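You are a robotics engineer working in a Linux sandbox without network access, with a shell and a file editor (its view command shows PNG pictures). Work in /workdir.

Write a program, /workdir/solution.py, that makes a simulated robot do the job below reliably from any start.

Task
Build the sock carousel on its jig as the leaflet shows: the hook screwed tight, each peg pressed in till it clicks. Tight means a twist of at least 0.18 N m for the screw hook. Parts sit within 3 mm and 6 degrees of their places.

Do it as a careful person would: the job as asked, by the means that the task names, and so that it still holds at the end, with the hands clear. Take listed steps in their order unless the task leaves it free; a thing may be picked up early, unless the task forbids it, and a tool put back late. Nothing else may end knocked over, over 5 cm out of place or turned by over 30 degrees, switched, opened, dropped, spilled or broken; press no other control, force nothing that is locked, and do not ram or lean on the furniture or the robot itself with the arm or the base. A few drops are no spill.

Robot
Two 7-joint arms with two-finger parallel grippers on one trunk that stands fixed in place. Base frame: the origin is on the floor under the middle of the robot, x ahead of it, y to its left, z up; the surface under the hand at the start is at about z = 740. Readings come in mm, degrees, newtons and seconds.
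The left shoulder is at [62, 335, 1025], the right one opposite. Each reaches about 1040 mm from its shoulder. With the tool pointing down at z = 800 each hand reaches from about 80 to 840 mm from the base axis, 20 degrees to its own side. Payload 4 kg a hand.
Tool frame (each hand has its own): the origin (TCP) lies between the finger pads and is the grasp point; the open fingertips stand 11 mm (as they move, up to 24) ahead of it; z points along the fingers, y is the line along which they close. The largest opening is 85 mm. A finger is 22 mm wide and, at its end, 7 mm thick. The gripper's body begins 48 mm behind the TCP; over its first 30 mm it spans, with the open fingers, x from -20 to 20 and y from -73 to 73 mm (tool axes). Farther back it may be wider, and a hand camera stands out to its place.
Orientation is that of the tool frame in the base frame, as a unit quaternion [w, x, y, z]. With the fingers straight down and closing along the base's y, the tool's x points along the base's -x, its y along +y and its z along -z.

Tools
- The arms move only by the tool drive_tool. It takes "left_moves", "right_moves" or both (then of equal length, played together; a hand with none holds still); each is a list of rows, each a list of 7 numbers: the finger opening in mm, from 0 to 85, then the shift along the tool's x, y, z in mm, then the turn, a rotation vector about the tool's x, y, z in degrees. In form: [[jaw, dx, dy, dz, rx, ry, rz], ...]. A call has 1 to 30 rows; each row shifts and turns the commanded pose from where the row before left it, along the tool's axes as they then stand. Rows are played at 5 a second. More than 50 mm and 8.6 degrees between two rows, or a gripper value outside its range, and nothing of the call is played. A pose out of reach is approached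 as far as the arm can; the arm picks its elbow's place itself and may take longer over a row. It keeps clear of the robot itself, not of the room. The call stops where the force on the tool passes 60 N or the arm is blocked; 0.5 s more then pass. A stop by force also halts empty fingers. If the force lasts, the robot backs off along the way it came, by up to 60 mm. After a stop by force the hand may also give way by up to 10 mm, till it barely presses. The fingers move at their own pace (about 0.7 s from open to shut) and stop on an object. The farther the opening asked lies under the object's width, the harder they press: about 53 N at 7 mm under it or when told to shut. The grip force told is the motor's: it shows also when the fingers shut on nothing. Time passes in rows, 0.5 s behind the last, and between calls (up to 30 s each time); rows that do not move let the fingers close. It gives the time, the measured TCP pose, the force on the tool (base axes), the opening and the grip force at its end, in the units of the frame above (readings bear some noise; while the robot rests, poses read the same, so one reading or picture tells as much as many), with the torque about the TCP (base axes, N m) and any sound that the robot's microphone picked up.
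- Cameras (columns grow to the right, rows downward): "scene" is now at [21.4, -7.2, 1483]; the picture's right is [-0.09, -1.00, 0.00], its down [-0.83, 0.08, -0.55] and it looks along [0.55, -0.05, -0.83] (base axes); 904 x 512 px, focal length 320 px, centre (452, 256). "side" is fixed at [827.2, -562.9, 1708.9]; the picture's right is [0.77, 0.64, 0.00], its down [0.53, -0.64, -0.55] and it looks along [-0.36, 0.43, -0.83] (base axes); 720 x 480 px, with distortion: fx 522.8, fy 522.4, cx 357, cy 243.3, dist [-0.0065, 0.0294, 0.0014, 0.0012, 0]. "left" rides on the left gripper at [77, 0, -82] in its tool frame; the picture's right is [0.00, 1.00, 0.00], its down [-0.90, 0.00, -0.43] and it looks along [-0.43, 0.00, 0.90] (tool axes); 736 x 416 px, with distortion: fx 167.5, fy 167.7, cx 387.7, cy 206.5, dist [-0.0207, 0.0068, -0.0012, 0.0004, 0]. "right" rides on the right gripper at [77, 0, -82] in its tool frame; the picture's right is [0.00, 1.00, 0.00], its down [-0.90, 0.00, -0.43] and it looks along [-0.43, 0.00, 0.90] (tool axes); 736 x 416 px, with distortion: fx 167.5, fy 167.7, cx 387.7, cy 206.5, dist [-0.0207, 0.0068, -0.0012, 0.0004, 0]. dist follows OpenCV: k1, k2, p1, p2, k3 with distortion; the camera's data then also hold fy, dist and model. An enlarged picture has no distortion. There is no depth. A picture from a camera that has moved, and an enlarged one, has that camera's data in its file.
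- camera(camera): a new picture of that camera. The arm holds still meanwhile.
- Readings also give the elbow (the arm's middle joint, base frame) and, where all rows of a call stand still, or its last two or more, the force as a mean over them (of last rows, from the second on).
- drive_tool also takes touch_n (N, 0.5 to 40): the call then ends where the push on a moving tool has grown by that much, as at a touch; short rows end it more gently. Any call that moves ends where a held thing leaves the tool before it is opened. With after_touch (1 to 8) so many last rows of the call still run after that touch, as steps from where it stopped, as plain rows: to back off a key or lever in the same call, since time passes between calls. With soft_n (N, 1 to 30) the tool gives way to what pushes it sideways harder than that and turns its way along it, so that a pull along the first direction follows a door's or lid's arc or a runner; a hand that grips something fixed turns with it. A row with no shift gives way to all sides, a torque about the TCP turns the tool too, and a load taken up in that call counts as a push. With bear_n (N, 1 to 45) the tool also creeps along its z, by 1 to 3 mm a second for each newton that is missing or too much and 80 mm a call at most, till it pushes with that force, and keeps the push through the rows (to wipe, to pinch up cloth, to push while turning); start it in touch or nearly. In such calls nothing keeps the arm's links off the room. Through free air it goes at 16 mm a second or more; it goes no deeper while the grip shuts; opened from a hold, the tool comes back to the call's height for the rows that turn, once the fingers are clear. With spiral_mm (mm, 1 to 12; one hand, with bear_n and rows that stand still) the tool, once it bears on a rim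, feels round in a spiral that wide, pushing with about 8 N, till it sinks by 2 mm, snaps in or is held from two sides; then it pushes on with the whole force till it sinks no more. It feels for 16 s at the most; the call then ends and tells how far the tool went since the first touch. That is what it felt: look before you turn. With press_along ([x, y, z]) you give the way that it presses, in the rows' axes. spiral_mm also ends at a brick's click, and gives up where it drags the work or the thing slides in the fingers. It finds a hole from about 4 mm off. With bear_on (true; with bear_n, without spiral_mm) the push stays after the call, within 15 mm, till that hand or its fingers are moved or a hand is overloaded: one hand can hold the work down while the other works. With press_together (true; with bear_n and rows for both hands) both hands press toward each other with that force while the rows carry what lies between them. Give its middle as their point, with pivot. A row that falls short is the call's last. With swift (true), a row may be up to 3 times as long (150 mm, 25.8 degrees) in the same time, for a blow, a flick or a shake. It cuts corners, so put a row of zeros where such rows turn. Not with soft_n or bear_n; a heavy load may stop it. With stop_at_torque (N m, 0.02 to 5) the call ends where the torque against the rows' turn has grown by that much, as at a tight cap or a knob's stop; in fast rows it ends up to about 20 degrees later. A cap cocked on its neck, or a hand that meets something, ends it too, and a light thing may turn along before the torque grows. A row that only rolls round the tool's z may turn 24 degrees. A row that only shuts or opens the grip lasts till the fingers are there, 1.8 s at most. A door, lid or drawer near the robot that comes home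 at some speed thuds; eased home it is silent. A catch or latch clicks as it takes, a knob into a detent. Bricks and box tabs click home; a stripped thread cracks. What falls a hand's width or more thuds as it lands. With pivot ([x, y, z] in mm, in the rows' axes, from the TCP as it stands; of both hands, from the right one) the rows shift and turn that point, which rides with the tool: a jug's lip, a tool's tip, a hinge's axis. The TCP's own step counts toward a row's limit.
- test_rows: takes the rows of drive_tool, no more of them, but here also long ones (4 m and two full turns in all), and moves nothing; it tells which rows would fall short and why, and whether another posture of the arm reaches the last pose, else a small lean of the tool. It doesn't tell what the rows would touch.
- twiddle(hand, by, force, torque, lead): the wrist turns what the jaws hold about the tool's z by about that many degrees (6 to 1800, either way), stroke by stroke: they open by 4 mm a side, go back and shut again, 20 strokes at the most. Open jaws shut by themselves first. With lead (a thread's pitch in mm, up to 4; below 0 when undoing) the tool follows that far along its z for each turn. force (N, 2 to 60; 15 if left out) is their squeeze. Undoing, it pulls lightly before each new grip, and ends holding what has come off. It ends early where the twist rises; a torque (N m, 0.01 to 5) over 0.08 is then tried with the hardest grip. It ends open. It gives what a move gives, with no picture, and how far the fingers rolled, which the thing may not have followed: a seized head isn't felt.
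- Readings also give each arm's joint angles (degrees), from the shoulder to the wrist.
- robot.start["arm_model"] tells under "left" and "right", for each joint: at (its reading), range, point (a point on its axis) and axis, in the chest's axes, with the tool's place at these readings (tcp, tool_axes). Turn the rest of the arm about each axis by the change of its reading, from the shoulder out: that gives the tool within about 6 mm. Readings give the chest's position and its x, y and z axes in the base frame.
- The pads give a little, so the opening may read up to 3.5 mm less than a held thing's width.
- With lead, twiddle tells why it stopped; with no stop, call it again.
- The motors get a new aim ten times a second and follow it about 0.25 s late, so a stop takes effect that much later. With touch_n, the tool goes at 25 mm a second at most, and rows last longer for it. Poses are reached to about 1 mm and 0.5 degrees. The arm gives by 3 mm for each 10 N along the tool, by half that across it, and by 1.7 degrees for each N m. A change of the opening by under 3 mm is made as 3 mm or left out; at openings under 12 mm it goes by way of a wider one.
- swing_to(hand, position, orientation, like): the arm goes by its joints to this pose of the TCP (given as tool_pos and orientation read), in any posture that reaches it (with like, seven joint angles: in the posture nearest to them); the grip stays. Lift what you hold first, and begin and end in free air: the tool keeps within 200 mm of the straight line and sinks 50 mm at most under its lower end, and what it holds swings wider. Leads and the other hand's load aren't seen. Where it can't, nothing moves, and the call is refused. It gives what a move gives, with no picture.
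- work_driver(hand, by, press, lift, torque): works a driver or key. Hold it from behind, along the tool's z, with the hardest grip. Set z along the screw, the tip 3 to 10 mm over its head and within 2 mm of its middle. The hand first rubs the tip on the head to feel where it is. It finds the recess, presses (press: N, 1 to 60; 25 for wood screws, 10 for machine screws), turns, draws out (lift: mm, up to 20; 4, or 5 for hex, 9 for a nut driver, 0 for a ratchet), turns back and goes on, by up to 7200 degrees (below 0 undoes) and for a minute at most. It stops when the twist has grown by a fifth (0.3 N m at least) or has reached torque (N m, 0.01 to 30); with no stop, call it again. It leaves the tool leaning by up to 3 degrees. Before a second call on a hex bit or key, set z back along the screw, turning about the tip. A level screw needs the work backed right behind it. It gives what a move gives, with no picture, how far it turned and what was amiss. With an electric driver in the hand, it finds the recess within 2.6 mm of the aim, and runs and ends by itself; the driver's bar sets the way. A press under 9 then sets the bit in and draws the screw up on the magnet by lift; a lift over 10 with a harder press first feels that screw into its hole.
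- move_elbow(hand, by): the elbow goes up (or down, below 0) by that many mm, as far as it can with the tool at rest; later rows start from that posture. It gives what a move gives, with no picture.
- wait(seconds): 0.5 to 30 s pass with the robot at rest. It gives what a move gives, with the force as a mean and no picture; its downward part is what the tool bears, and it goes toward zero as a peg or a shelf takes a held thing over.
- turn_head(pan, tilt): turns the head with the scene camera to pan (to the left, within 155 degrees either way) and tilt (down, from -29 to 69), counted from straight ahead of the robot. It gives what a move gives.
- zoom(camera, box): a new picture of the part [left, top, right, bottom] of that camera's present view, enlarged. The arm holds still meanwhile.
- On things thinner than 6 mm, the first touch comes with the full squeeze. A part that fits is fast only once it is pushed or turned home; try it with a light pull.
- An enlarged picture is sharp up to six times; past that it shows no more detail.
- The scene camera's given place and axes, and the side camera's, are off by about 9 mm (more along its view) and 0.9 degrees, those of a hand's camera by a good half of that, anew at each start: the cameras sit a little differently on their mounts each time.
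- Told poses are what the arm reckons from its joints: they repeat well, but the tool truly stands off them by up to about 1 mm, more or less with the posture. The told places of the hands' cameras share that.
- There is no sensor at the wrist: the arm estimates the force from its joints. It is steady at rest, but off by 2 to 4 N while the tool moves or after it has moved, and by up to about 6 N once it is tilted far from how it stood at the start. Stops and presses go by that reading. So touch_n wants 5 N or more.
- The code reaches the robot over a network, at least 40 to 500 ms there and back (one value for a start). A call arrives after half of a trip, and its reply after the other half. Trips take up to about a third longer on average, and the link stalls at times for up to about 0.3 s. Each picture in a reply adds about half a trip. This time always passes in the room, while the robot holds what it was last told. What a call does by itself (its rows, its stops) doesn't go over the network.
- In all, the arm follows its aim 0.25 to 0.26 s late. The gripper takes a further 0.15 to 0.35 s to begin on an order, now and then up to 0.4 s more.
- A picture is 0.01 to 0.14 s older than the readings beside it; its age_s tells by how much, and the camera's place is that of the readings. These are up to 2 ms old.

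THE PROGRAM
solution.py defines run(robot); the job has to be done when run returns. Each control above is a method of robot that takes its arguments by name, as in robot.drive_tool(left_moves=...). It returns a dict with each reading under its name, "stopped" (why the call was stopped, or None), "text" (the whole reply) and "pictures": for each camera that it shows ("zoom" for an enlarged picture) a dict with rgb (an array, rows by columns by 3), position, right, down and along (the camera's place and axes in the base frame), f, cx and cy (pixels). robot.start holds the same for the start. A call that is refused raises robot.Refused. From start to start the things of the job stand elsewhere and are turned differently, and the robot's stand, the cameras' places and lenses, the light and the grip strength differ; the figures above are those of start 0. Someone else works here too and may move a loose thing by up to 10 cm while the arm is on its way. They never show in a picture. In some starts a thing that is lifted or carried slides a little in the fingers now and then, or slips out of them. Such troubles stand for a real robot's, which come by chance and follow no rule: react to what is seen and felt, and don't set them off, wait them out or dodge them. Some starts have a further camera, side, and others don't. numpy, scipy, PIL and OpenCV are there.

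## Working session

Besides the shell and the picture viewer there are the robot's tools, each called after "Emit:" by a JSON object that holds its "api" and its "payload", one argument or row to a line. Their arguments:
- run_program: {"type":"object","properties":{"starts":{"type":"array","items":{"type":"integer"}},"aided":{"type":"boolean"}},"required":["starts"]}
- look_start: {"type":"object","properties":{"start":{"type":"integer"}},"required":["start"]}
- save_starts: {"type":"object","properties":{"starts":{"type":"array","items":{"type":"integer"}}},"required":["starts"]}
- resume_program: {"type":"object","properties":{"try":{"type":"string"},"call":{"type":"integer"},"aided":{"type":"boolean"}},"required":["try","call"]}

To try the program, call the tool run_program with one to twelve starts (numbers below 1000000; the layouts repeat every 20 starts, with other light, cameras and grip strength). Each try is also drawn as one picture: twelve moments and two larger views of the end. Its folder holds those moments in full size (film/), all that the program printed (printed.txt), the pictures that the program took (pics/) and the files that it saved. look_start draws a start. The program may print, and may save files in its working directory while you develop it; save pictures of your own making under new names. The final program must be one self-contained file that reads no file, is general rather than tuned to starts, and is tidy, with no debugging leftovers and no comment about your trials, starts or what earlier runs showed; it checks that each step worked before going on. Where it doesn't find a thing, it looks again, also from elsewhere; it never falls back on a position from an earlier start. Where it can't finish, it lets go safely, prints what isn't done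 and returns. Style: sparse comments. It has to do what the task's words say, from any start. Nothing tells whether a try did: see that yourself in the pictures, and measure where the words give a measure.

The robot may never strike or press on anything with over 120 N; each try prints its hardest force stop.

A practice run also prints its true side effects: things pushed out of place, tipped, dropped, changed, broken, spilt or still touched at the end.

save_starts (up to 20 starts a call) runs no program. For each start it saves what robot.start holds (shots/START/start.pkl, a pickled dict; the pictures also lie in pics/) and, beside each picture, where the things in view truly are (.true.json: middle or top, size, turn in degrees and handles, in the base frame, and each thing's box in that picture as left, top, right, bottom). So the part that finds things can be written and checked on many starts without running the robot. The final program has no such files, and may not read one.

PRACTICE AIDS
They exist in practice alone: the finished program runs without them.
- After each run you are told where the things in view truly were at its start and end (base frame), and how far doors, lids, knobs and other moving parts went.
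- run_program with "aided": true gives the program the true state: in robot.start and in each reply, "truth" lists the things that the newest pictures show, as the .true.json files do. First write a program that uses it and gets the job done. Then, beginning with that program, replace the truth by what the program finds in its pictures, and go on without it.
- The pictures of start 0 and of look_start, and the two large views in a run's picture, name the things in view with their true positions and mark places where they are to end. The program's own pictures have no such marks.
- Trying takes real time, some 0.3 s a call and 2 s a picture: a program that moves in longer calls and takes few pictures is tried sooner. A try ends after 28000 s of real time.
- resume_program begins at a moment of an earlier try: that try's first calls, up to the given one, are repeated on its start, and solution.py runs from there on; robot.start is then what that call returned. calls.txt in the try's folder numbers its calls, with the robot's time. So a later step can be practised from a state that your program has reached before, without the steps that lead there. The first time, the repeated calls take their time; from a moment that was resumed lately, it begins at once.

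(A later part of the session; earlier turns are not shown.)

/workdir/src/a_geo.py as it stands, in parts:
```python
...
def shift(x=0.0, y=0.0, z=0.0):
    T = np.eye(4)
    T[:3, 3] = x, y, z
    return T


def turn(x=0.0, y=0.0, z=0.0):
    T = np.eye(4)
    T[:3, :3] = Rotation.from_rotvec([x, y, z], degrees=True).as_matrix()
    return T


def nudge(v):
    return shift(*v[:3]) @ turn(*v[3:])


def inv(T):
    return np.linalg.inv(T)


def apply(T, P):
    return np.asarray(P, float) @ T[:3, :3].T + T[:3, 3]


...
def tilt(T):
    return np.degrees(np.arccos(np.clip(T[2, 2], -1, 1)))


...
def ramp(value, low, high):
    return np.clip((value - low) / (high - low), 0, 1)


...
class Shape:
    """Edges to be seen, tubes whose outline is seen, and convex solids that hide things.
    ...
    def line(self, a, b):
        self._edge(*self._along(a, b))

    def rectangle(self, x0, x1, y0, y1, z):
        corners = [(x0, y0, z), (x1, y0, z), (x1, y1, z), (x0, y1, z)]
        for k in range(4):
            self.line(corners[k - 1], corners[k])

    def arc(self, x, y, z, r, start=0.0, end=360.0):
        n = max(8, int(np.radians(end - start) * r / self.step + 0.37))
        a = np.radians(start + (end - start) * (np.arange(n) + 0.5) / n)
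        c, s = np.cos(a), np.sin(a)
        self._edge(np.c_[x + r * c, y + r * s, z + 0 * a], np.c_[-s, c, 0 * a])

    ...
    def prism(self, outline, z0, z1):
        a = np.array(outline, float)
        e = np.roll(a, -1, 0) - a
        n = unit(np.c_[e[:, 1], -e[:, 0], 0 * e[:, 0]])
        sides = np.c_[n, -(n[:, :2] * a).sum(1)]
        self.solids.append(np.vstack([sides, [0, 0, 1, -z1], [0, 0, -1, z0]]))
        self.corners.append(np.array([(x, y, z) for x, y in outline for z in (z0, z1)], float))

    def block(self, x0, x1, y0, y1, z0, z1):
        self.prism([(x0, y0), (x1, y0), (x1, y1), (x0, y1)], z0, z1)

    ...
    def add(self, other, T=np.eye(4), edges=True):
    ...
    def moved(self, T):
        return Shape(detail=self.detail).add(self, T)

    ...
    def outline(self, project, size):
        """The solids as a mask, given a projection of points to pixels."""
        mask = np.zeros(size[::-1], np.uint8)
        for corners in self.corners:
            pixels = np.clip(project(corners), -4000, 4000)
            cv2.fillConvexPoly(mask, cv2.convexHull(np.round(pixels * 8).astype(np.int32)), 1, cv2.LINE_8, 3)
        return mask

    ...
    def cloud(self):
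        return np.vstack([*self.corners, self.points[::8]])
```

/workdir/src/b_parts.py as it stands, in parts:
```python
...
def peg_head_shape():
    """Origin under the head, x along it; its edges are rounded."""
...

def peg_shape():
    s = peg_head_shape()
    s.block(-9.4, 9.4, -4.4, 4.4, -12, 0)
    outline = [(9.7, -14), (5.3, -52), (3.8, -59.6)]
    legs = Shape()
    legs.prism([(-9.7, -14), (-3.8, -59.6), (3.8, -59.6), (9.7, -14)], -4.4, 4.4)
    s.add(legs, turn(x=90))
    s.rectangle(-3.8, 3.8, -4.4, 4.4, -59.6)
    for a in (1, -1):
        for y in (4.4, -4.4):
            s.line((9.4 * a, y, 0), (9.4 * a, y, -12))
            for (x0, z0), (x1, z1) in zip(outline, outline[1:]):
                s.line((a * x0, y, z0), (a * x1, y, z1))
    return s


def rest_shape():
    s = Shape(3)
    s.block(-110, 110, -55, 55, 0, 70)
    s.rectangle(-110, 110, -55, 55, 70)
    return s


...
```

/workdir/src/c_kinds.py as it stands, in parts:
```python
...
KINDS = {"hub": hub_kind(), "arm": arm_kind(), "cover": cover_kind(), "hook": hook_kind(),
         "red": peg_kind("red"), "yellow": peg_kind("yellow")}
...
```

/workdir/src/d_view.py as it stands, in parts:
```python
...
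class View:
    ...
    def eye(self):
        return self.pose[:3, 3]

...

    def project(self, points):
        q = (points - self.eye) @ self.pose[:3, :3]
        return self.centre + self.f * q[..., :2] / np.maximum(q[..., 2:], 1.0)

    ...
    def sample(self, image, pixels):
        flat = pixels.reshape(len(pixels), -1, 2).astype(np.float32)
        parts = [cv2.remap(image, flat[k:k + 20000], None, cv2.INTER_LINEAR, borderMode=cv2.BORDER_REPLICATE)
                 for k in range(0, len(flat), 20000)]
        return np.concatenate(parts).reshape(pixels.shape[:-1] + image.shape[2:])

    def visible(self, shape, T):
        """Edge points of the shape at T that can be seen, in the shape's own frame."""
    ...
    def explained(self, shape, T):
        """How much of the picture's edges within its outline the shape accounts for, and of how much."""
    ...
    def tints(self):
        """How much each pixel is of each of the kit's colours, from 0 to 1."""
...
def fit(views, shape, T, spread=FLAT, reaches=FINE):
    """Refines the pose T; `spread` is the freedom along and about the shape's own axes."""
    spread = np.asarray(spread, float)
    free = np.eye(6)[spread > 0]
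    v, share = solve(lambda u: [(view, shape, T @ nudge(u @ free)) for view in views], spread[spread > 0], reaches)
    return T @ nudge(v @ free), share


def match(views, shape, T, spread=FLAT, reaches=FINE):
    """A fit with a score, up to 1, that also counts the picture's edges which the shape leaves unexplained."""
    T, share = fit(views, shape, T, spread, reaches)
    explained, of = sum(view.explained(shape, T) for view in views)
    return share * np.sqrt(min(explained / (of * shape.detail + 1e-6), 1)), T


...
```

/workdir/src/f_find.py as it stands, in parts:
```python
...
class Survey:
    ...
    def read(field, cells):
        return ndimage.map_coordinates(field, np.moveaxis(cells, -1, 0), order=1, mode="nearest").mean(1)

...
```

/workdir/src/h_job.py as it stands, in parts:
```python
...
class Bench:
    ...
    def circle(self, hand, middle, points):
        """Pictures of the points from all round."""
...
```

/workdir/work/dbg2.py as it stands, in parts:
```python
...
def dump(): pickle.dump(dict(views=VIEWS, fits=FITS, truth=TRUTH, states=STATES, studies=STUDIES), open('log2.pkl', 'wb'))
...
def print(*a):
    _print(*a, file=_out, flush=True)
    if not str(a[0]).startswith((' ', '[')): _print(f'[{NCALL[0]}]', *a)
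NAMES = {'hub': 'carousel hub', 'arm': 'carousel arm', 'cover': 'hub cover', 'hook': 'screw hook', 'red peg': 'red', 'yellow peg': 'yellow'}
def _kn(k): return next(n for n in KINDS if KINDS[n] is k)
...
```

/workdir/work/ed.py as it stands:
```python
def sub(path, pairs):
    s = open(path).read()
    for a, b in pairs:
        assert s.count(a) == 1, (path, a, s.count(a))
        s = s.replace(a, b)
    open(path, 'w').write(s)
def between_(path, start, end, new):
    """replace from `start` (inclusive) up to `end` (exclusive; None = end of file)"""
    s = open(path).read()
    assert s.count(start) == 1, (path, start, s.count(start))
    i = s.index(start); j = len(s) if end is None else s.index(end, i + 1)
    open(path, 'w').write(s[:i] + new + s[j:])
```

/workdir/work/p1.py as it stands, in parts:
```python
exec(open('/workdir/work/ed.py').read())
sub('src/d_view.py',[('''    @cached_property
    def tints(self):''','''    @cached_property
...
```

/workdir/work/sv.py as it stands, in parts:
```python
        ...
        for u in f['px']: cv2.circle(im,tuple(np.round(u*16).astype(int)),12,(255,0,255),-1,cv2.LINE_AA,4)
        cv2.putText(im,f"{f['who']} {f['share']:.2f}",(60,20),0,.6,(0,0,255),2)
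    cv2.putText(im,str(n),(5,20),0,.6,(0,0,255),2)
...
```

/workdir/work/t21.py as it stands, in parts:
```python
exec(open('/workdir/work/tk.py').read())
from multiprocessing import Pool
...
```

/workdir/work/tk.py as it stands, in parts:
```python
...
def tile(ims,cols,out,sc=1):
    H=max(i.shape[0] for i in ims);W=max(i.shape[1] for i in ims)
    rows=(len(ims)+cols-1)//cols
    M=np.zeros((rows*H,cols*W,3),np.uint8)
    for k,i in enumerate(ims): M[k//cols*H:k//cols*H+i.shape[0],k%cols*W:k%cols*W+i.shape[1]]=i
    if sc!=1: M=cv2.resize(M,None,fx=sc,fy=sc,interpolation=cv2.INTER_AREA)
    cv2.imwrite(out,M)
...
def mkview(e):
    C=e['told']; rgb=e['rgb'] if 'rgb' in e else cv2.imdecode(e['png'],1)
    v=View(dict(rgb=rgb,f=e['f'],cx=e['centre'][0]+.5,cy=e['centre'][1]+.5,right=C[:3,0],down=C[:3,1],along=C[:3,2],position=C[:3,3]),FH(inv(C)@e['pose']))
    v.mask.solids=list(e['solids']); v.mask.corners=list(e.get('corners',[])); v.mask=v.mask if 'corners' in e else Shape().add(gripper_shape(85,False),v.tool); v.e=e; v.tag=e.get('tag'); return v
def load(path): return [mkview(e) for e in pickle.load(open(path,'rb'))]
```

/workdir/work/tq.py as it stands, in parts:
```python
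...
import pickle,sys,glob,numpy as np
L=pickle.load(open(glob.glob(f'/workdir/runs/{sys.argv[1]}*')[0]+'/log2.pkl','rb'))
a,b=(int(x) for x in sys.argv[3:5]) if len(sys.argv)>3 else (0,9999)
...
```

View /workdir/work/o.png

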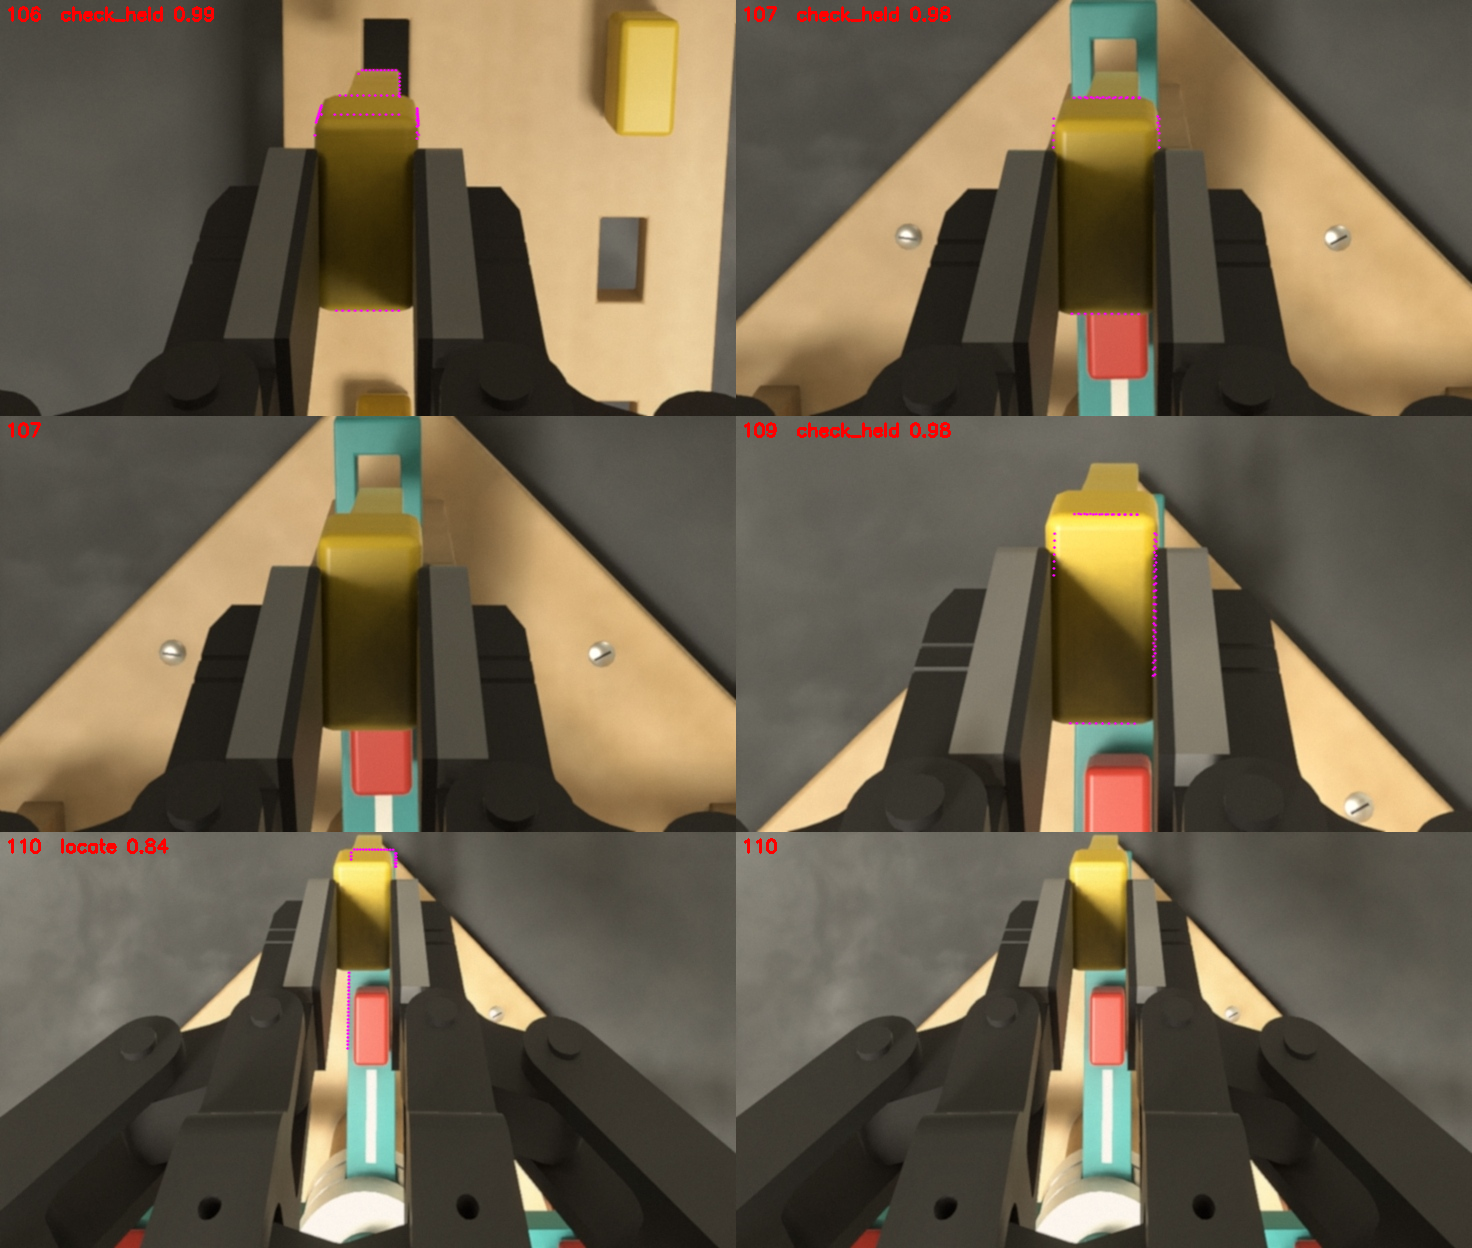

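```bash
cd /workdir && grep -H "TRUTH" runs/03[23]_*/trace.txt | sed 's/runs\///; s/\/trace.txt: *TRUTH//; s/carousel //; s/hanging //' | awk '{print}' | grep -v "gap 0.0" | cut -c1-150 | head -80
```

```text
032_start10 [235] right screw hook in hand [ 0.57  0.78 25.95] -> [ 0.16 -1.22 26.91] at [363.0, 99.0, 911.0] tilt 1 gap 6.5
032_start12 [773] right yellow peg in hand [-0.86  1.21 52.6 ] -> [ 0.13 -0.78 52.6 ] at [514.0, 51.0, 874.0] tilt 0 gap 14.0
032_start4 [215] right screw hook in hand [33.5  -1.36 16.05] -> [33.18 -3.47 17.33] at [399.0, 260.0, 848.0] tilt 49 gap 26.8
032_start4 [560] right yellow peg in hand [-0.81  1.68 51.2 ] -> [-1.21 -1.02 50.4 ] at [514.0, 102.0, 886.0] tilt 0 gap 14.1
032_start5 [75] left hub in hand [-0.58 -0.09 -0.6 ] -> [  4.01  71.87 109.55] at [246.0, -80.0, 763.0] tilt 0 gap 20.4
032_start9 [164] left arm in hand [-9.57  0.23 22.15] -> [-6.97 -0.07 22.18] at [402.0, -10.0, 854.0] tilt 1 gap 20.0
032_start9 [359] left red peg in hand [ 1.8  -0.98 48.8 ] -> [ 0.4   0.71 49.5 ] at [525.0, 115.0, 887.0] tilt 1 gap 14.0
032_start9 [513] left yellow peg in hand [ 0.35 -1.44 50.4 ] -> [ 1.29 -0.36 52.3 ] at [563.0, 153.0, 885.0] tilt 0 gap 14.0
033_start16 [251] right screw hook in hand [-30.94  -0.07  11.94] -> [-31.41   2.    13.  ] at [450.0, -240.0, 892.0] tilt 44 gap 26.7
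033_start16 [406] right red peg in hand [-5.7   1.81 52.45] -> [-5.67 -0.9  52.46] at [577.0, 116.0, 884.0] tilt 0 gap 13.9
033_start16 [464] right red peg in hand [-0.72  1.82 51.6 ] -> [-2.42  0.01 51.21] at [450.0, -14.0, 883.0] tilt 1 gap 13.9
033_start16 [556] right yellow peg in hand [-9.15  0.92 52.57] -> [-9.04 -1.64 52.77] at [619.0, 158.0, 897.0] tilt 15 gap 13.9
033_start16 [618] right yellow peg in hand [-9.04 -1.64 52.77] -> [-8.42  1.29 53.21] at [480.0, -71.0, 1026.0] tilt 16 gap 13.9
033_start16 [626] right yellow peg in hand [-8.42  1.29 53.21] -> [-9.77 -0.8  53.16] at [423.0, -474.0, 967.0] tilt 16 gap 13.9
033_start16 [712] right yellow peg in hand [-9.77 -0.8  53.16] -> [-8.07  1.27 52.74] at [479.0, -73.0, 1025.0] tilt 16 gap 13.9
033_start16 [718] right yellow peg in hand [-8.07  1.27 52.74] -> [-10.22  -0.12  53.06] at [421.0, -475.0, 966.0] tilt 17 gap 13.9
033_start16 [823] right yellow peg in hand [-1.44 -1.27 22.08] -> [ 1.43 -2.04 22.44] at [439.0, -257.0, 871.0] tilt 46 gap 8.9
033_start16 [884] right yellow peg in hand [-2.69  1.87 51.89] -> [-1.69 -1.17 50.69] at [412.0, 148.0, 883.0] tilt 0 gap 13.9
033_start16 [905] right yellow peg in hand [-0.49  2.57 51.09] -> [-1.13 -0.63 51.59] at [413.0, -50.0, 883.0] tilt 1 gap 13.9
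033_start17 [482] right yellow peg in hand [-0.05  1.17 51.9 ] -> [-0.31  0.25 54.41] at [463.0, 103.0, 881.0] tilt 1 gap 13.9
033_start17 [507] right yellow peg in hand [-0.06  0.11 51.2 ] -> [ 0.42 -0.77 53.49] at [262.0, 101.0, 873.0] tilt 0 gap 13.9
033_start18 [219] right screw hook in hand [32.84 -0.58 23.27] -> [32.62 -1.15 25.77] at [551.0, -37.0, 892.0] tilt 61 gap 27.0
033_start18 [477] right red peg in hand [-0.9  -0.05 51.9 ] -> [-0.87 -0.04 54.19] at [549.0, 37.0, 812.0] tilt 1 gap 14.1
033_start18 [734] left yellow peg in hand [-0.28  0.14 49.2 ] -> [ 0.29  0.17 52.3 ] at [513.0, 201.0, 882.0] tilt 0 gap 14.1
033_start19 [650] right yellow peg in hand [-1.75 -0.09 50.6 ] -> [-0.16 -0.58 54.81] at [362.0, 100.0, 878.0] tilt 0 gap 14.0
033_start19 [654] right yellow peg in hand [-0.16 -0.58 54.81] -> [ 0.52 -0.48 57.1 ] at [363.0, 101.0, 869.0] tilt 0 gap 14.0
033_start19 [966] left yellow peg in hand [ 4.79 -0.22 22.48] -> [ 5.14  0.36 25.89] at [480.0, 84.0, 1056.0] tilt 87 gap 19.2
033_start19 [1080] right yellow peg in hand [ 4.57 -0.48 22.59] -> [ 5.34 -1.33 25.16] at [404.0, -261.0, 862.0] tilt 48 gap 19.2
033_start21 [147] right arm in hand [ 9.49 -0.75 19.99] -> [ 8.94  1.47 19.49] at [353.0, 61.0, 843.0] tilt 1 gap 20.1
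033_start21 [211] right screw hook in hand [-31.1   -0.57  15.69] -> [-32.84   0.58  16.7 ] at [400.0, -242.0, 893.0] tilt 49 gap 27.2
033_start21 [338] right red peg in hand [-3.02 -0.73 52.2 ] -> [-0.95 -1.03 51.5 ] at [477.0, 64.0, 874.0] tilt 0 gap 13.9
033_start21 [354] right red peg in hand [-0.5  -1.3  51.89] -> [-0.55  0.99 51.  ] at [476.0, -64.0, 886.0] tilt 0 gap 13.9
033_start21 [378] right red peg in hand [-1.34 -0.59 50.09] -> [ 0.35  1.33 50.01] at [349.0, 65.0, 884.0] tilt 0 gap 13.9
033_start21 [485] right yellow peg in hand [ 0.56 -0.66 50.6 ] -> [-210.19  219.13  150.03] at [530.0, -204.0, 787.0] tilt 0 gap 38.8
033_start21 [782] right yellow peg in hand [ 4.53 -0.35 21.71] -> [ 4.58  1.25 23.22] at [392.0, -265.0, 880.0] tilt 39 gap 19.0
033_start21 [846] right yellow peg in hand [ 4.58  1.25 23.22] -> [ 4.73 -0.94 22.11] at [434.0, -482.0, 998.0] tilt 88 gap 19.0
033_start21 [887] right yellow peg in hand [ 4.73 -0.94 22.11] -> [ 4.7   1.29 22.59] at [388.0, -269.0, 926.0] tilt 52 gap 19.0
033_start21 [925] right yellow peg in hand [ 4.7   1.29 22.59] -> [ 4.31 -0.87 22.38] at [434.0, -481.0, 997.0] tilt 87 gap 19.0
033_start21 [997] right yellow peg in hand [ 4.31 -0.87 22.38] -> [ 5.03  1.82 23.16] at [384.0, 229.0, 926.0] tilt 54 gap 19.0
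033_start21 [1011] right yellow peg in hand [ 5.03  1.82 23.16] -> [ 4.76 -0.79 21.79] at [435.0, -481.0, 994.0] tilt 87 gap 19.0
033_start21 [1052] right yellow peg in hand [ 4.76 -0.79 21.79] -> [ 3.95  1.11 23.42] at [401.0, -270.0, 925.0] tilt 27 gap 19.0
033_start21 [1066] right yellow peg in hand [ 3.95  1.11 23.42] -> [ 4.34  0.13 21.39] at [433.0, -483.0, 999.0] tilt 87 gap 19.0
033_start21 [1172] right yellow peg in hand [ 4.34  0.13 21.39] -> [ 4.58  1.08 23.49] at [395.0, -270.0, 965.0] tilt 29 gap 19.0
033_start21 [1175] right yellow peg in hand [ 4.58  1.08 23.49] -> [ 4.99 -0.1  21.6 ] at [433.0, -483.0, 998.0] tilt 87 gap 19.0
033_start21 [1216] right yellow peg in hand [ 4.99 -0.1  21.6 ] -> [ 3.4   1.21 22.98] at [404.0, -269.0, 971.0] tilt 37 gap 19.0
033_start21 [1229] right yellow peg in hand [ 3.4   1.21 22.98] -> [ 4.83 -0.08 21.69] at [435.0, -483.0, 998.0] tilt 87 gap 19.0
033_start21 [1270] right yellow peg in hand [ 4.83 -0.08 21.69] -> [ 4.08  1.66 23.11] at [397.0, 31.0, 972.0] tilt 28 gap 19.0
033_start21 [1283] right yellow peg in hand [ 4.08  1.66 23.11] -> [ 4.62 -0.57 21.48] at [433.0, -482.0, 998.0] tilt 87 gap 19.0
033_start21 [1324] right yellow peg in hand [ 4.62 -0.57 21.48] -> [ 4.82  1.27 22.93] at [391.0, 30.0, 972.0] tilt 35 gap 19.0
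033_start21 [1391] right yellow peg in hand [ 4.82  1.27 22.93] -> [ 4.77 -0.86 21.79] at [435.0, -481.0, 998.0] tilt 87 gap 19.0
033_start21 [1432] right yellow peg in hand [ 4.77 -0.86 21.79] -> [ 3.2   1.76 22.65] at [405.0, 230.0, 970.0] tilt 38 gap 19.0
033_start21 [1449] right yellow peg in hand [ 3.2   1.76 22.65] -> [ 4.97 -0.43 21.75] at [433.0, -483.0, 999.0] tilt 87 gap 19.0
033_start23 [290] left screw hook in hand [ 0.29 -0.18 23.88] -> [-1.9  -0.19 24.61] at [414.0, 50.0, 892.0] tilt 1 gap 6.4
033_start23 [409] right red peg in hand [-0.68  0.46 52.1 ] -> [ 13.39  86.28 186.99] at [437.0, -152.0, 787.0] tilt 0 gap 39.7
033_start23 [468] right red peg in hand [ 1.41 -0.48 50.49] -> [ 91.74 -89.92 125.84] at [477.0, 114.0, 812.0] tilt 0 gap 39.7
033_start32 [153] right arm in hand [ 8.77 -0.95 23.48] -> [ 8.97 -1.15 26.93] at [472.0, 210.0, 848.0] tilt 2 gap 20.0
033_start32 [272] left arm in hand [-27.56  -0.18  33.17] -> [-28.81  -0.66  31.27] at [403.0, -250.0, 885.0] tilt 91 gap 20.0
033_start32 [336] right arm in hand [-7.32  1.58 23.41] -> [-7.44 -1.39 21.95] at [351.0, 89.0, 852.0] tilt 179 gap 20.0
033_start32 [396] right screw hook in hand [-0.75 -0.71 27.37] -> [ 0.43  1.07 26.02] at [410.0, 150.0, 913.0] tilt 1 gap 6.4
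033_start32 [412] right screw hook in hand [ 2.49 -0.44 19.31] -> [ 1.05  1.82 19.41] at [413.0, 151.0, 891.0] tilt 0 gap 6.7
033_start32 [421] right screw hook in hand [ 1.05  1.82 19.41] -> [ 2.45 -0.04 19.13] at [413.0, 152.0, 891.0] tilt 0 gap 6.7
033_start32 [454] right screw hook in hand [ 2.45 -0.04 19.13] -> [-0.09 -0.46 18.8 ] at [414.0, 149.0, 891.0] tilt 1 gap 6.7
033_start32 [479] right screw hook in hand [ 1.18 -1.6  18.82] -> [ 2.06  0.61 18.03] at [413.0, 151.0, 888.0] tilt 0 gap 6.7
033_start32 [488] right screw hook in hand [ 2.06  0.61 18.03] -> [ 1.   -1.25 18.61] at [414.0, 151.0, 887.0] tilt 1 gap 6.7
```

```bash
cd /workdir && cat > work/t22.py <<'E'
import re,glob,collections,numpy as np
S=collections.defaultdict(list)
for f in glob.glob('runs/03[23]_*/trace.txt'):
    kind=None; seen=set(); L=open(f).read().split('\n')
    best={}
    for i,l in enumerate(L):
        m=re.match(r'\s+v(\d+) (\w+) \[(.*?)\] rv\[(.*?)\] ([\d.]+) x ([\d.]+)',l)
        if not m: continue
        n,who=int(m[1]),m[2]
        if who not in('sight','check_held','inspect','pass_on'): continue
        # kind: next pick line for sight, else previous
        k=None
        for l2 in (L[i:i+14] if who=='sight' else L[i::-1]):
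            m2=re.match(r'\s+pick \w+ (\w+)',l2)
            if m2: k=m2[1]; break
        k='peg' if k in('red','yellow') else k
        key=(who,k,n); v=(float(m[5]),float(m[6]),f[5:16],n)
        if who=='check_held': best.setdefault(key,v)
        elif key not in best or v[0]*v[1]**.5>best[key][0]*best[key][1]**.5: best[key]=v
    for (who,k,n),v in best.items(): S[who,k].append(v)
for k,v in sorted(S.items(),key=str):
    a=np.array([x[:2] for x in v]); print(k,len(v),'share',np.percentile(a[:,0],[0,2,10,50]).round(2),'expl',np.percentile(a[:,1],[0,2,10,50]).round(2),[(x[0],x[2],x[3]) for x in sorted(v)[:3]])
E
python work/t22.py
```

```text
('check_held', 'arm') 163 share [0.4  0.8  0.87 0.92] expl [0.34 0.81 0.85 0.9 ] [(0.4, '032_start19', 44), (0.63, '033_start32', 85), (0.69, '033_start32', 86)]
('check_held', 'cover') 39 share [0.85 0.89 0.92 0.96] expl [0.74 0.75 0.81 0.88] [(0.85, '033_start18', 53), (0.9, '032_start4/', 50), (0.91, '032_start12', 103)]
('check_held', 'hook') 76 share [0.8  0.82 0.86 0.91] expl [0.28 0.3  0.34 0.62] [(0.8, '033_start14', 60), (0.81, '033_start16', 72), (0.82, '033_start16', 73)]
('check_held', 'hub') 45 share [0.71 0.72 0.74 0.79] expl [0.79 0.8  0.81 0.84] [(0.71, '032_start10', 20), (0.72, '033_start32', 20), (0.73, '033_start17', 20)]
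('check_held', 'peg') 340 share [0.53 0.63 0.83 0.93] expl [0.18 0.23 0.36 0.44] [(0.53, '032_start10', 108), (0.56, '033_start18', 69), (0.6, '033_start21', 248)]
('inspect', 'arm') 79 share [0.82 0.86 0.88 0.93] expl [0.88 0.93 0.94 0.96] [(0.82, '033_start32', 88), (0.85, '033_start23', 55), (0.86, '033_start23', 49)]
('inspect', 'cover') 19 share [0.9  0.91 0.93 0.98] expl [0.87 0.88 0.91 0.95] [(0.9, '033_start16', 66), (0.93, '033_start23', 67), (0.93, '032_start7/', 57)]
('inspect', 'hook') 19 share [0.7  0.73 0.78 0.84] expl [0.59 0.62 0.74 0.83] [(0.7, '032_start4/', 62), (0.78, '032_start13', 62), (0.78, '032_start7/', 66)]
('inspect', 'hub') 22 share [0.8  0.8  0.82 0.87] expl [0.77 0.77 0.79 0.82] [(0.8, '033_start32', 23), (0.81, '032_start17', 23), (0.82, '032_start7/', 27)]
('inspect', 'peg') 146 share [0.79 0.85 0.91 0.97] expl [0.42 0.49 0.52 0.86] [(0.79, '032_start13', 74), (0.81, '032_start12', 161), (0.82, '032_start13', 102)]
('pass_on', 'arm') 1 share [0.72 0.72 0.72 0.72] expl [0.91 0.91 0.91 0.91] [(0.72, '033_start32', 84)]
('pass_on', 'hook') 19 share [0.77 0.79 0.84 0.87] expl [0.72 0.72 0.75 0.82] [(0.77, '033_start0/', 58), (0.82, '032_start15', 60), (0.84, '033_start32', 99)]
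('pass_on', 'peg') 20 share [0.07 0.08 0.1  0.2 ] expl [0.15 0.19 0.27 0.39] [(0.07, '033_start21', 210), (0.09, '033_start21', 197), (0.1, '033_start21', 158)]
('sight', 'arm') 177 share [0.65 0.77 0.83 0.89] expl [0.79 0.85 0.88 0.94] [(0.65, '032_start12', 96), (0.71, '033_start32', 25), (0.74, '033_start5/', 25)]
('sight', 'cover') 40 share [0.62 0.65 0.68 0.78] expl [0.9  0.91 0.92 0.95] [(0.62, '033_start11', 62), (0.66, '033_start16', 62), (0.67, '032_start10', 49)]
('sight', 'hook') 38 share [0.52 0.64 0.7  0.79] expl [0.27 0.28 0.32 0.39] [(0.52, '032_start4/', 55), (0.68, '033_start11', 68), (0.68, '032_start10', 55)]
('sight', 'hub') 46 share [0.78 0.79 0.8  0.85] expl [0.81 0.82 0.83 0.87] [(0.78, '033_start21', 19), (0.79, '032_start10', 19), (0.79, '033_start16', 19)]
('sight', 'peg') 310 share [0.61 0.84 0.89 0.94] expl [0.3  0.42 0.59 0.76] [(0.61, '033_start21', 81), (0.73, '032_start7/', 113), (0.8, '033_start19', 180)]
('sight', None) 10 share [0.06 0.06 0.06 0.55] expl [0.15 0.18 0.31 0.61] [(0.06, '032_start18', 18), (0.06, '033_start16', 43), (0.16, '033_start5/', 57)]
```

```bash
cd /workdir && cat > work/sm.py <<'E'
# usage: sm.py run:v[r] ... : show views of several runs with their FIRST fit
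exec(open('/workdir/work/tk.py').read())
ims=[]
for a in sys.argv[1:]:
    r,a=a.split(':'); L=pickle.load(open(glob.glob(f'/workdir/runs/{r}')[0]+'/log2.pkl','rb'))
    n=int(a.rstrip('r')); e=L['views'][n]; im=cv2.imdecode(e['png'],1)[:,:,::-1].copy()
    fs=[f for f in L['fits'] if f['view']==n]
    if fs and not a.endswith('r'):
        f=fs[0]
        for u in f['px']: cv2.circle(im,tuple(np.round(u*16).astype(int)),12,(255,0,255),-1,cv2.LINE_AA,4)
        cv2.putText(im,f"{f['who']} {f['share']:.2f}",(200,20),0,.6,(0,0,255),2)
    cv2.putText(im,r+':'+str(n),(5,20),0,.6,(0,0,255),2)
    ims.append(im)
tile(ims,1 if len(ims)==1 else 2 if len(ims)<=6 else 3,'/workdir/work/o.png',1 if len(ims)<=4 else .75)
E
python work/sm.py 032_start10:108 033_start18:69 032_start19:44 033_start32:85 033_start21:81 033_start21:123
```

```text
(no output)
```

View /workdir/work/o.png

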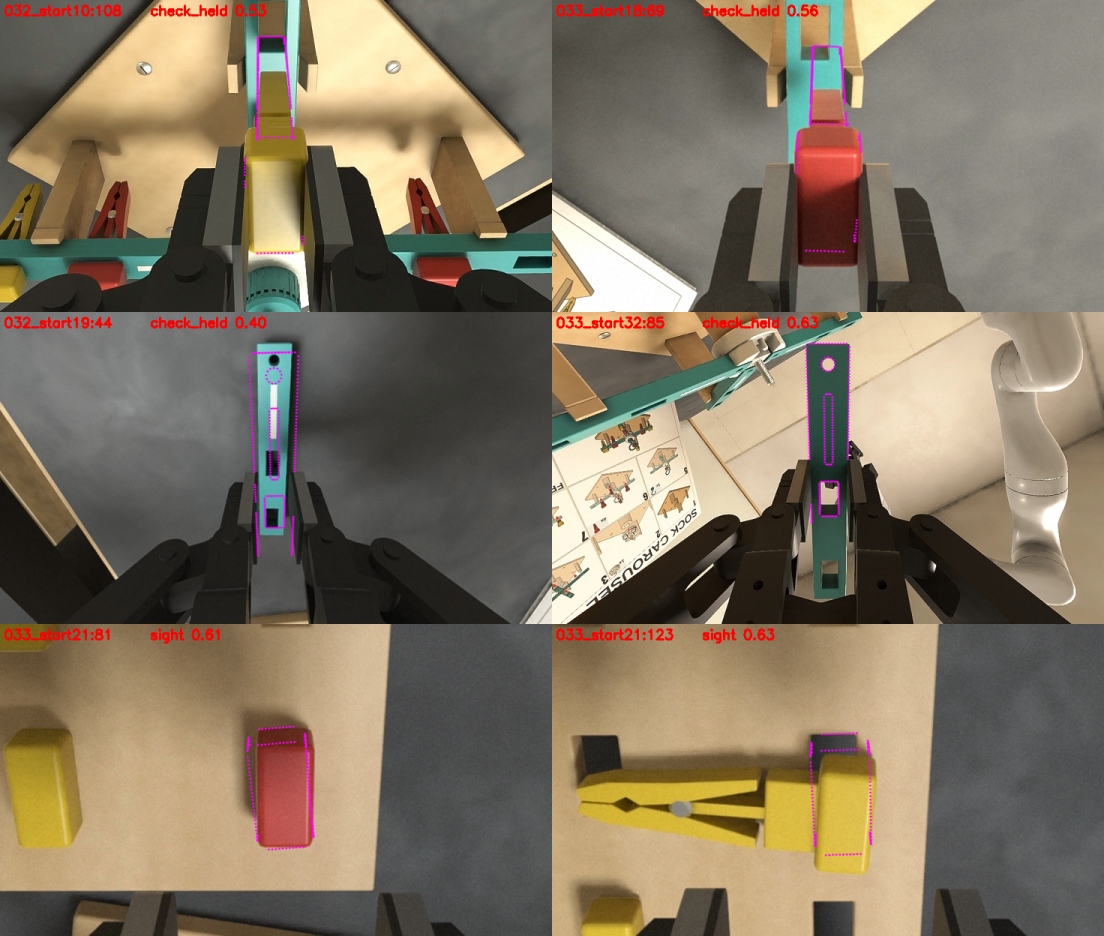

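```bash
cd /workdir && cat > work/mkset.py <<'E'
# collects views with kind, prior pose and truth
exec(open('/workdir/work/tk.py').read())
import re
NAMES = {'hub': 'carousel hub', 'arm': 'carousel arm', 'cover': 'hub cover', 'hook': 'screw hook', 'red': 'red', 'yellow': 'yellow'}
def rigid(A,B):
    a,b=A.mean(0),B.mean(0); R,_=Rotation.align_vectors(B-b,A-a); T=np.eye(4); T[:3,:3]=R.as_matrix(); T[:3,3]=b-R.apply(a); return T
out=[]
for run in sorted(g for a in sys.argv[1:] for g in glob.glob(f'runs/{a}*')):
    L=pickle.load(open(run+'/log2.pkl','rb')); lines=open(run+'/trace.txt').read().split('\n'); seen=set()
    for i,l in enumerate(lines):
        m=re.match(r'\s+v(\d+) (\w+) ',l)
        if not m or m[2] not in('sight','check_held','inspect','pass_on') or m[1] in seen: continue
        seen.add(m[1]); n=int(m[1]); who=m[2]; k=None
        for l2 in (lines[i:i+14] if who=='sight' else lines[i::-1]):
            m2=re.match(r'\s+pick \w+ (\w+)',l2)
            if m2: k=m2[1]; break
        if not k: continue
        e=dict(L['views'][n]); f=[f for f in L['fits'] if f['view']==n][0]; sh=KINDS[k].shape
        if who=='check_held':
            N=len(sh.corners)
            if len(e['corners'])!=7+N: continue
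            T=rigid(np.vstack(sh.corners),np.vstack(e['corners'][7:])); e['solids']=e['solids'][:7]; e['corners']=e['corners'][:7]
        else: T=f['T0']
        out.append(dict(run=run[5:],n=n,who=who,kind=k,T=T,e=e,truth=[t for t in e['truth'] if t['name'].startswith(NAMES[k])],fit=f))
pickle.dump(out,open('work/set.pkl','wb')); print(len(out)); print(out[5]['truth'])
E
python work/mkset.py 032 033; python - <<'E'
exec(open('/workdir/work/tk.py').read())
L=pickle.load(open('runs/033_start19/log2.pkl','rb'))
v=mkview(L['views'][130]); f=[f for f in L['fits'] if f['view']==130][0]
st=L['states'][[k for k in sorted(L['states']) if k>=730][0]]
P=[p for p in st['loose'] if tilt(p[1])>50][0][1]
T=f['T']@inv(f['T0'])@P
s=1 if T[2,1]>0 else -1
xs=np.arange(-16,16,.08); zs=np.arange(16,-62,-.08)
G=np.stack(np.meshgrid(xs,zs),-1); pts=np.dstack([G[...,0],np.full(G.shape[:2],4.4*s),G[...,1]])
im=v.sample(v.rgb,v.project(apply(T,pts)))[:,:,::-1].copy()
for x in range(-15,16,5): cv2.line(im,(int((x+16)/.08),0),(int((x+16)/.08),999),(255,255,255),1) if x else 0
for z in range(-60,16,5): cv2.line(im,(0,int((16-z)/.08)),(30,int((16-z)/.08)),(255,255,255),1); cv2.putText(im,str(z),(30,int((16-z)/.08)+4),0,.4,(255,255,255))
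cv2.imwrite('work/o.png',im)
E
```

```text
1598
[{'name': 'carousel arm', 'centre': [256.0, 386.0, 746.0], 'size': [150.0, 20.0, 12.0], 'yaw': -144.0, 'tilt': 0, 'foot_top_z': [740.0, 752.0]}, {'name': 'carousel arm', 'centre': [472.0, 373.0, 746.0], 'size': [150.0, 20.0, 12.0], 'yaw': -84.0, 'tilt': 0, 'foot_top_z': [740.0, 752.0]}, {'name': 'carousel arm', 'centre': [387.0, 323.0, 746.0], 'size': [150.0, 20.0, 12.0], 'yaw': -69.0, 'tilt': 0, 'foot_top_z': [740.0, 752.0]}, {'name': 'carousel arm', 'centre': [559.0, 276.0, 746.0], 'size': [150.0, 20.0, 12.0], 'yaw': -86.0, 'tilt': 0, 'foot_top_z': [740.0, 752.0]}]
```

View /workdir/work/o.png

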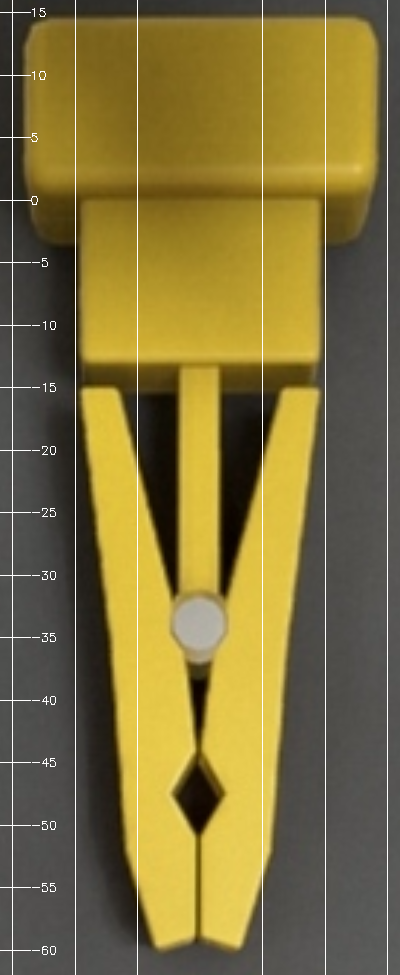

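```bash
cd /workdir && cp -r src bak/src_033 && cat > work/p2.py <<'E'
exec(open('/workdir/work/ed.py').read())
between_('src/b_parts.py','def peg_shape():','def rest_shape','''def peg_shape():
    s, legs, face = peg_head_shape(), Shape(), Shape(1.5)
    s.block(-9.4, 9.4, -4.4, 4.4, -13, 0)
    s.rectangle(-3.5, 3.5, -4.4, 4.4, -59.6)
    legs.prism([(-9.5, -15), (-3.8, -59.6), (3.8, -59.6), (9.5, -15)], -4.4, 4.4)
    lines = [[(9.4, 0), (9.4, -13), (1.6, -13), (1.6, -29)], [(0, -44), (2.2, -47.5), (0, -51)],
             [(2.4, -31), (6.3, -15), (9.5, -15), (5.7, -52), (3.5, -59.6)]]
    for line, side in product(lines, (1, -1)):
        for (x0, z0), (x1, z1) in zip(line, line[1:]):
            face.line((side * x0, z0, 0), (side * x1, z1, 0))
    face.arc(0, -34, 0, 2.3)
    return s.add(legs.add(face, shift(z=4.4)).add(face, shift(z=-4.4)), turn(x=90))


''')
sub('src/d_view.py',[('''    def project(self, points):
        q =''','''    def keyed(self, colour):
        """The same picture with all blacked out that isn't of the colour; white can't be told that surely."""
        view = copy(self)
        if colour != "white":
            view.tone = self.tone * np.maximum(ramp(view.tints[colour], 0.1, 0.5), view.glare)[..., None]
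            vars(view).pop("contrast", None)
        return view

    def project(self, points):
        q =''')])
E
python work/p2.py; cat > work/t23.py <<'E'
exec(open('/workdir/work/tk.py').read())
from multiprocessing import Pool
S=[s for s in pickle.load(open('work/set.pkl','rb')) if s['who']=='check_held' and s['kind'] in sys.argv[1].split(',')]
S=S[::int(sys.argv[2])]
def one(s):
    k=KINDS[s['kind']]; v=mkview(s['e']); mid=(k.shape.cloud.min(0)+k.shape.cloud.max(0))/2
    t=min(s['truth'],key=lambda t:np.linalg.norm(apply(s['T'],mid)-t['centre'])); out=[]
    def err(P): return [*((apply(P,mid)-t['centre'])@v.tool[:3,:3]),tilt(P)-t['tilt']]
    for slide in (0,4.5):
        P=shift(z=slide)@s['T']; held=k.shape.moved(inv(v.tool)@P)
        for w in (v,v.keyed(k.colour)):
            T,sh=fit([w],held,v.tool,(1.5,0.7,4,1,4,2)); e=w.explained(held,T)
            out.append(err(T@inv(v.tool)@P)+[sh,e[0]/(e[1]+1e-6)])
    return err(s['T']),out
with Pool(2) as p: R=p.map(one,S)
E0=np.array([r[0] for r in R]); A=np.array([r[1] for r in R]); good=(np.linalg.norm(E0[:,:3],axis=1)<5)&(np.abs(E0[:,3])<4)
print(len(S),good.sum(),'prior',np.percentile(np.abs(E0[good]),[50,90,100],axis=0).T.round(1).tolist())
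for i,nm in enumerate(('plain','keyed','plain slid','keyed slid')):
    a=A[good,i]; print(nm,np.percentile(np.abs(a[:,:4]),[50,90,98,100],axis=0).T.round(1).tolist(),'share',np.percentile(a[:,4],[0,2,10,50]).round(2),'expl',np.percentile(a[:,5],[0,2,10,50]).round(2),'bias',np.median(a[:,:4],axis=0))
    w=np.argsort(-np.linalg.norm(a[:,:4],axis=1))[:4]; G=[s for s,g in zip(S,good) if g]; print('    ',[(G[j]['run'],G[j]['n']) for j in w])
for j in np.flatnonzero(~good)[:14]: print(S[j]['run'],S[j]['n'],E0[j].round(1),'plain',A[j,0].round(2),'keyed',A[j,1].round(2))
E
time python work/t23.py red,yellow 1
```

```text
340 304 prior [[0.7, 1.5, 3.0], [0.4, 1.2, 2.7], [0.6, 1.5, 4.3], [0.3, 0.5, 2.0]]
plain [[0.5, 1.3, 1.8, 2.2], [0.4, 1.2, 1.7, 2.5], [0.7, 1.7, 2.2, 2.5], [0.4, 0.8, 1.2, 2.1]] share [0.77 0.84 0.89 0.94] expl [0.23 0.34 0.39 0.5 ] bias [-0.05 -0.09  0.6   0.39]
     [('033_start16', 188), ('033_start16', 84), ('033_start16', 90), ('033_start16', 194)]
keyed [[0.6, 1.3, 1.7, 2.3], [0.4, 1.2, 1.7, 2.8], [0.7, 1.8, 2.2, 3.0], [0.4, 0.8, 1.1, 1.4]] share [0.79 0.82 0.89 0.94] expl [0.2  0.22 0.31 0.44] bias [-0.06 -0.09  0.37  0.36]
     [('033_start16', 90), ('033_start16', 194), ('032_start10', 83), ('033_start16', 188)]
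plain slid [[0.5, 1.5, 2.3, 3.5], [0.4, 1.2, 1.8, 2.5], [0.9, 3.5, 5.4, 9.0], [0.5, 1.6, 2.3, 4.3]] share [0.55 0.69 0.79 0.93] expl [0.27 0.32 0.37 0.48] bias [ 0.22 -0.1  -0.12  0.44]
     [('033_start17', 96), ('032_start10', 94), ('033_start16', 176), ('033_start17', 73)]
keyed slid [[0.6, 1.5, 2.3, 3.2], [0.4, 1.2, 1.7, 2.8], [0.8, 2.0, 5.5, 11.3], [0.4, 0.9, 2.0, 4.4]] share [0.5  0.65 0.87 0.93] expl [0.15 0.24 0.32 0.45] bias [ 0.13 -0.1  -0.12  0.4 ]
     [('033_start23', 120), ('033_start19', 106), ('033_start16', 176), ('033_start17', 73)]
032_start10 108 [  2.8  -0.1   0.2 -11.8] plain [  4.35  -0.07  -1.08 -10.13   0.54   0.44] keyed [ 4.34  0.26 -1.21 -9.93  0.56  0.3 ]
033_start11 109 [ 5.   0.6 -0.7 -7.9] plain [ 3.2   0.46 -0.76 -6.42  0.72  0.47] keyed [-0.65  0.09  0.34 -0.51  0.91  0.44]
033_start16 109 [-15.    1.9   6.6 -15.6] plain [-14.33   1.83   6.17 -15.3    0.96   0.63] keyed [-14.56   2.12   6.48 -15.33   0.98   0.59]
033_start16 111 [-14.2   1.2   6.  -14.6] plain [-13.68   1.22   5.48 -14.43   1.     0.65] keyed [-14.1    1.68   5.98 -14.26   0.91   0.56]
033_start16 113 [-13.7   1.1   4.8 -14.5] plain [-13.85   1.06   4.73 -14.55   1.     0.63] keyed [-14.26   1.47   5.26 -14.15   0.9    0.56]
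033_start16 115 [-13.4   1.7   5.3 -14.5] plain [-13.44   1.73   5.28 -14.53   1.     0.67] keyed [-13.83   2.06   5.74 -14.25   0.92   0.7 ]
033_start16 117 [-13.6   1.5   5.6 -14.5] plain [-13.65   1.45   5.59 -14.51   1.     0.69] keyed [-14.04   1.84   6.09 -14.05   0.99   0.61]
033_start16 130 [-13.7   1.5   5.6 -14.9] plain [-14.29   1.5    5.87 -14.71   0.91   0.69] keyed [-14.49   1.95   6.19 -14.43   0.9    0.54]
033_start16 132 [-14.1   1.1   5.6 -14.9] plain [-14.04   1.04   5.62 -14.92   0.99   0.67] keyed [-14.48   1.4    6.21 -14.62   0.88   0.71]
033_start16 134 [-13.9   1.2   5.6 -15. ] plain [-14.02   1.21   5.7  -14.96   1.     0.67] keyed [-14.46   1.5    6.3  -14.72   0.92   0.66]
033_start16 136 [-14.    1.5   5.1 -15.5] plain [-14.04   1.48   5.1  -15.55   1.     0.67] keyed [-14.46   1.92   5.62 -15.26   0.92   0.62]
033_start16 138 [-13.8   0.9   4.7 -14.9] plain [-13.93   0.89   4.79 -14.84   0.97   0.69] keyed [-14.37   1.25   5.37 -14.63   0.87   0.68]
033_start16 140 [-13.7   1.3   4.9 -15.6] plain [-13.81   1.25   4.93 -15.71   0.97   0.72] keyed [-14.24   1.6    5.53 -15.44   0.9    0.71]
033_start18 69 [  2.7  -0.3   7.4 -12.8] plain [  2.46   0.12   7.39 -11.84   0.69   0.47] keyed [  1.57   0.29   8.27 -11.41   0.52   0.49]
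real	1m39.610s
user	3m8.913s
sys	0m5.008s
```

```bash
cd /workdir && cat > work/t24.py <<'E'
exec(open('/workdir/work/tk.py').read())
from multiprocessing import Pool
S=[s for s in pickle.load(open('work/set.pkl','rb')) if s['who']=='check_held' and s['kind'] in sys.argv[1].split(',')]
S=S[::int(sys.argv[2])]
def iou(v,shape,T,colour):
    key=np.maximum(ramp(v.tints[colour],.1,.5),0*v.glare)
    own=shape.outline(lambda p:v.project(apply(T,p)),v.size)>0
    free=(v.mask.outline(v.project,v.size)==0)
    w=np.maximum(key,1-v.glare)
    return (key*own).sum()/((own*free*w).sum()+(key*own*~free).sum()+(key*~own).sum()+1)
def one(s):
    k=KINDS[s['kind']]; v=mkview(s['e']); mid=(k.shape.cloud.min(0)+k.shape.cloud.max(0))/2
    t=min(s['truth'],key=lambda t:np.linalg.norm(apply(s['T'],mid)-t['centre'])); out=[]
    def err(P): return [*((apply(P,mid)-t['centre'])@v.tool[:3,:3]),tilt(P)-t['tilt']]
    e0=err(s['T'])
    if np.linalg.norm(e0[:3])>5 or abs(e0[3])>4: return None
    w=v.keyed(k.colour); held=k.shape.moved(inv(v.tool)@s['T'])
    for x,z,a in product((0,-5,5),(0,-5,5),(0,-10,10)):
        T,sh=fit([w],held,v.tool@shift(z=20)@nudge((x,0,z,0,a,0))@shift(z=-20),(1.5,0.7,4,1,4,2)); e=w.explained(held,T); n=len(w.visible(held,T)[0])
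        out.append([np.linalg.norm(np.subtract(err(T@inv(v.tool)@s['T']),e0)),sh,e[0],e[1],n,iou(v,held,T,k.colour)])
    return out
with Pool(2) as p: R=np.array([r for r in p.map(one,S) if r])
err,sh,e0,e1,n,io=np.moveaxis(R,2,0)
for nm,c in dict(old=sh*np.sqrt(np.minimum(e0/(e1*.5+1e-6),1)),share=sh,count=n*(2*sh-1),count2=n*(sh-.6),expl=e0*sh,expl2=e0*sh**2,iou=io,iou_sh=io*sh,iou2_sh=io**2*sh,iou4_sh=io**4*sh).items():
    x=err[np.arange(len(err)),c.argmax(1)]; print(nm,np.percentile(x,[50,80,90,97,100]).round(1))
print(len(err))
E
time python work/t24.py red,yellow 4
```

```text
old [ 1.4  3.4  4.9  8.1 14.9]
share [1.1 1.9 3.  3.8 6. ]
count [ 1.1  2.1  3.5  5.2 14.8]
count2 [ 1.2  1.9  3.2  3.8 14.8]
expl [ 3.9  5.3  8.4  9.9 10.3]
expl2 [3.  4.4 5.9 9.2 9.9]
iou [1.9 3.9 4.3 4.9 6.7]
iou_sh [1.1 1.9 3.  3.8 5.2]
iou2_sh [1.1 2.  3.2 4.5 5.2]
iou4_sh [1.1 2.  3.5 4.6 5.2]
77
real	1m0.611s
user	1m50.694s
sys	0m0.756s
```

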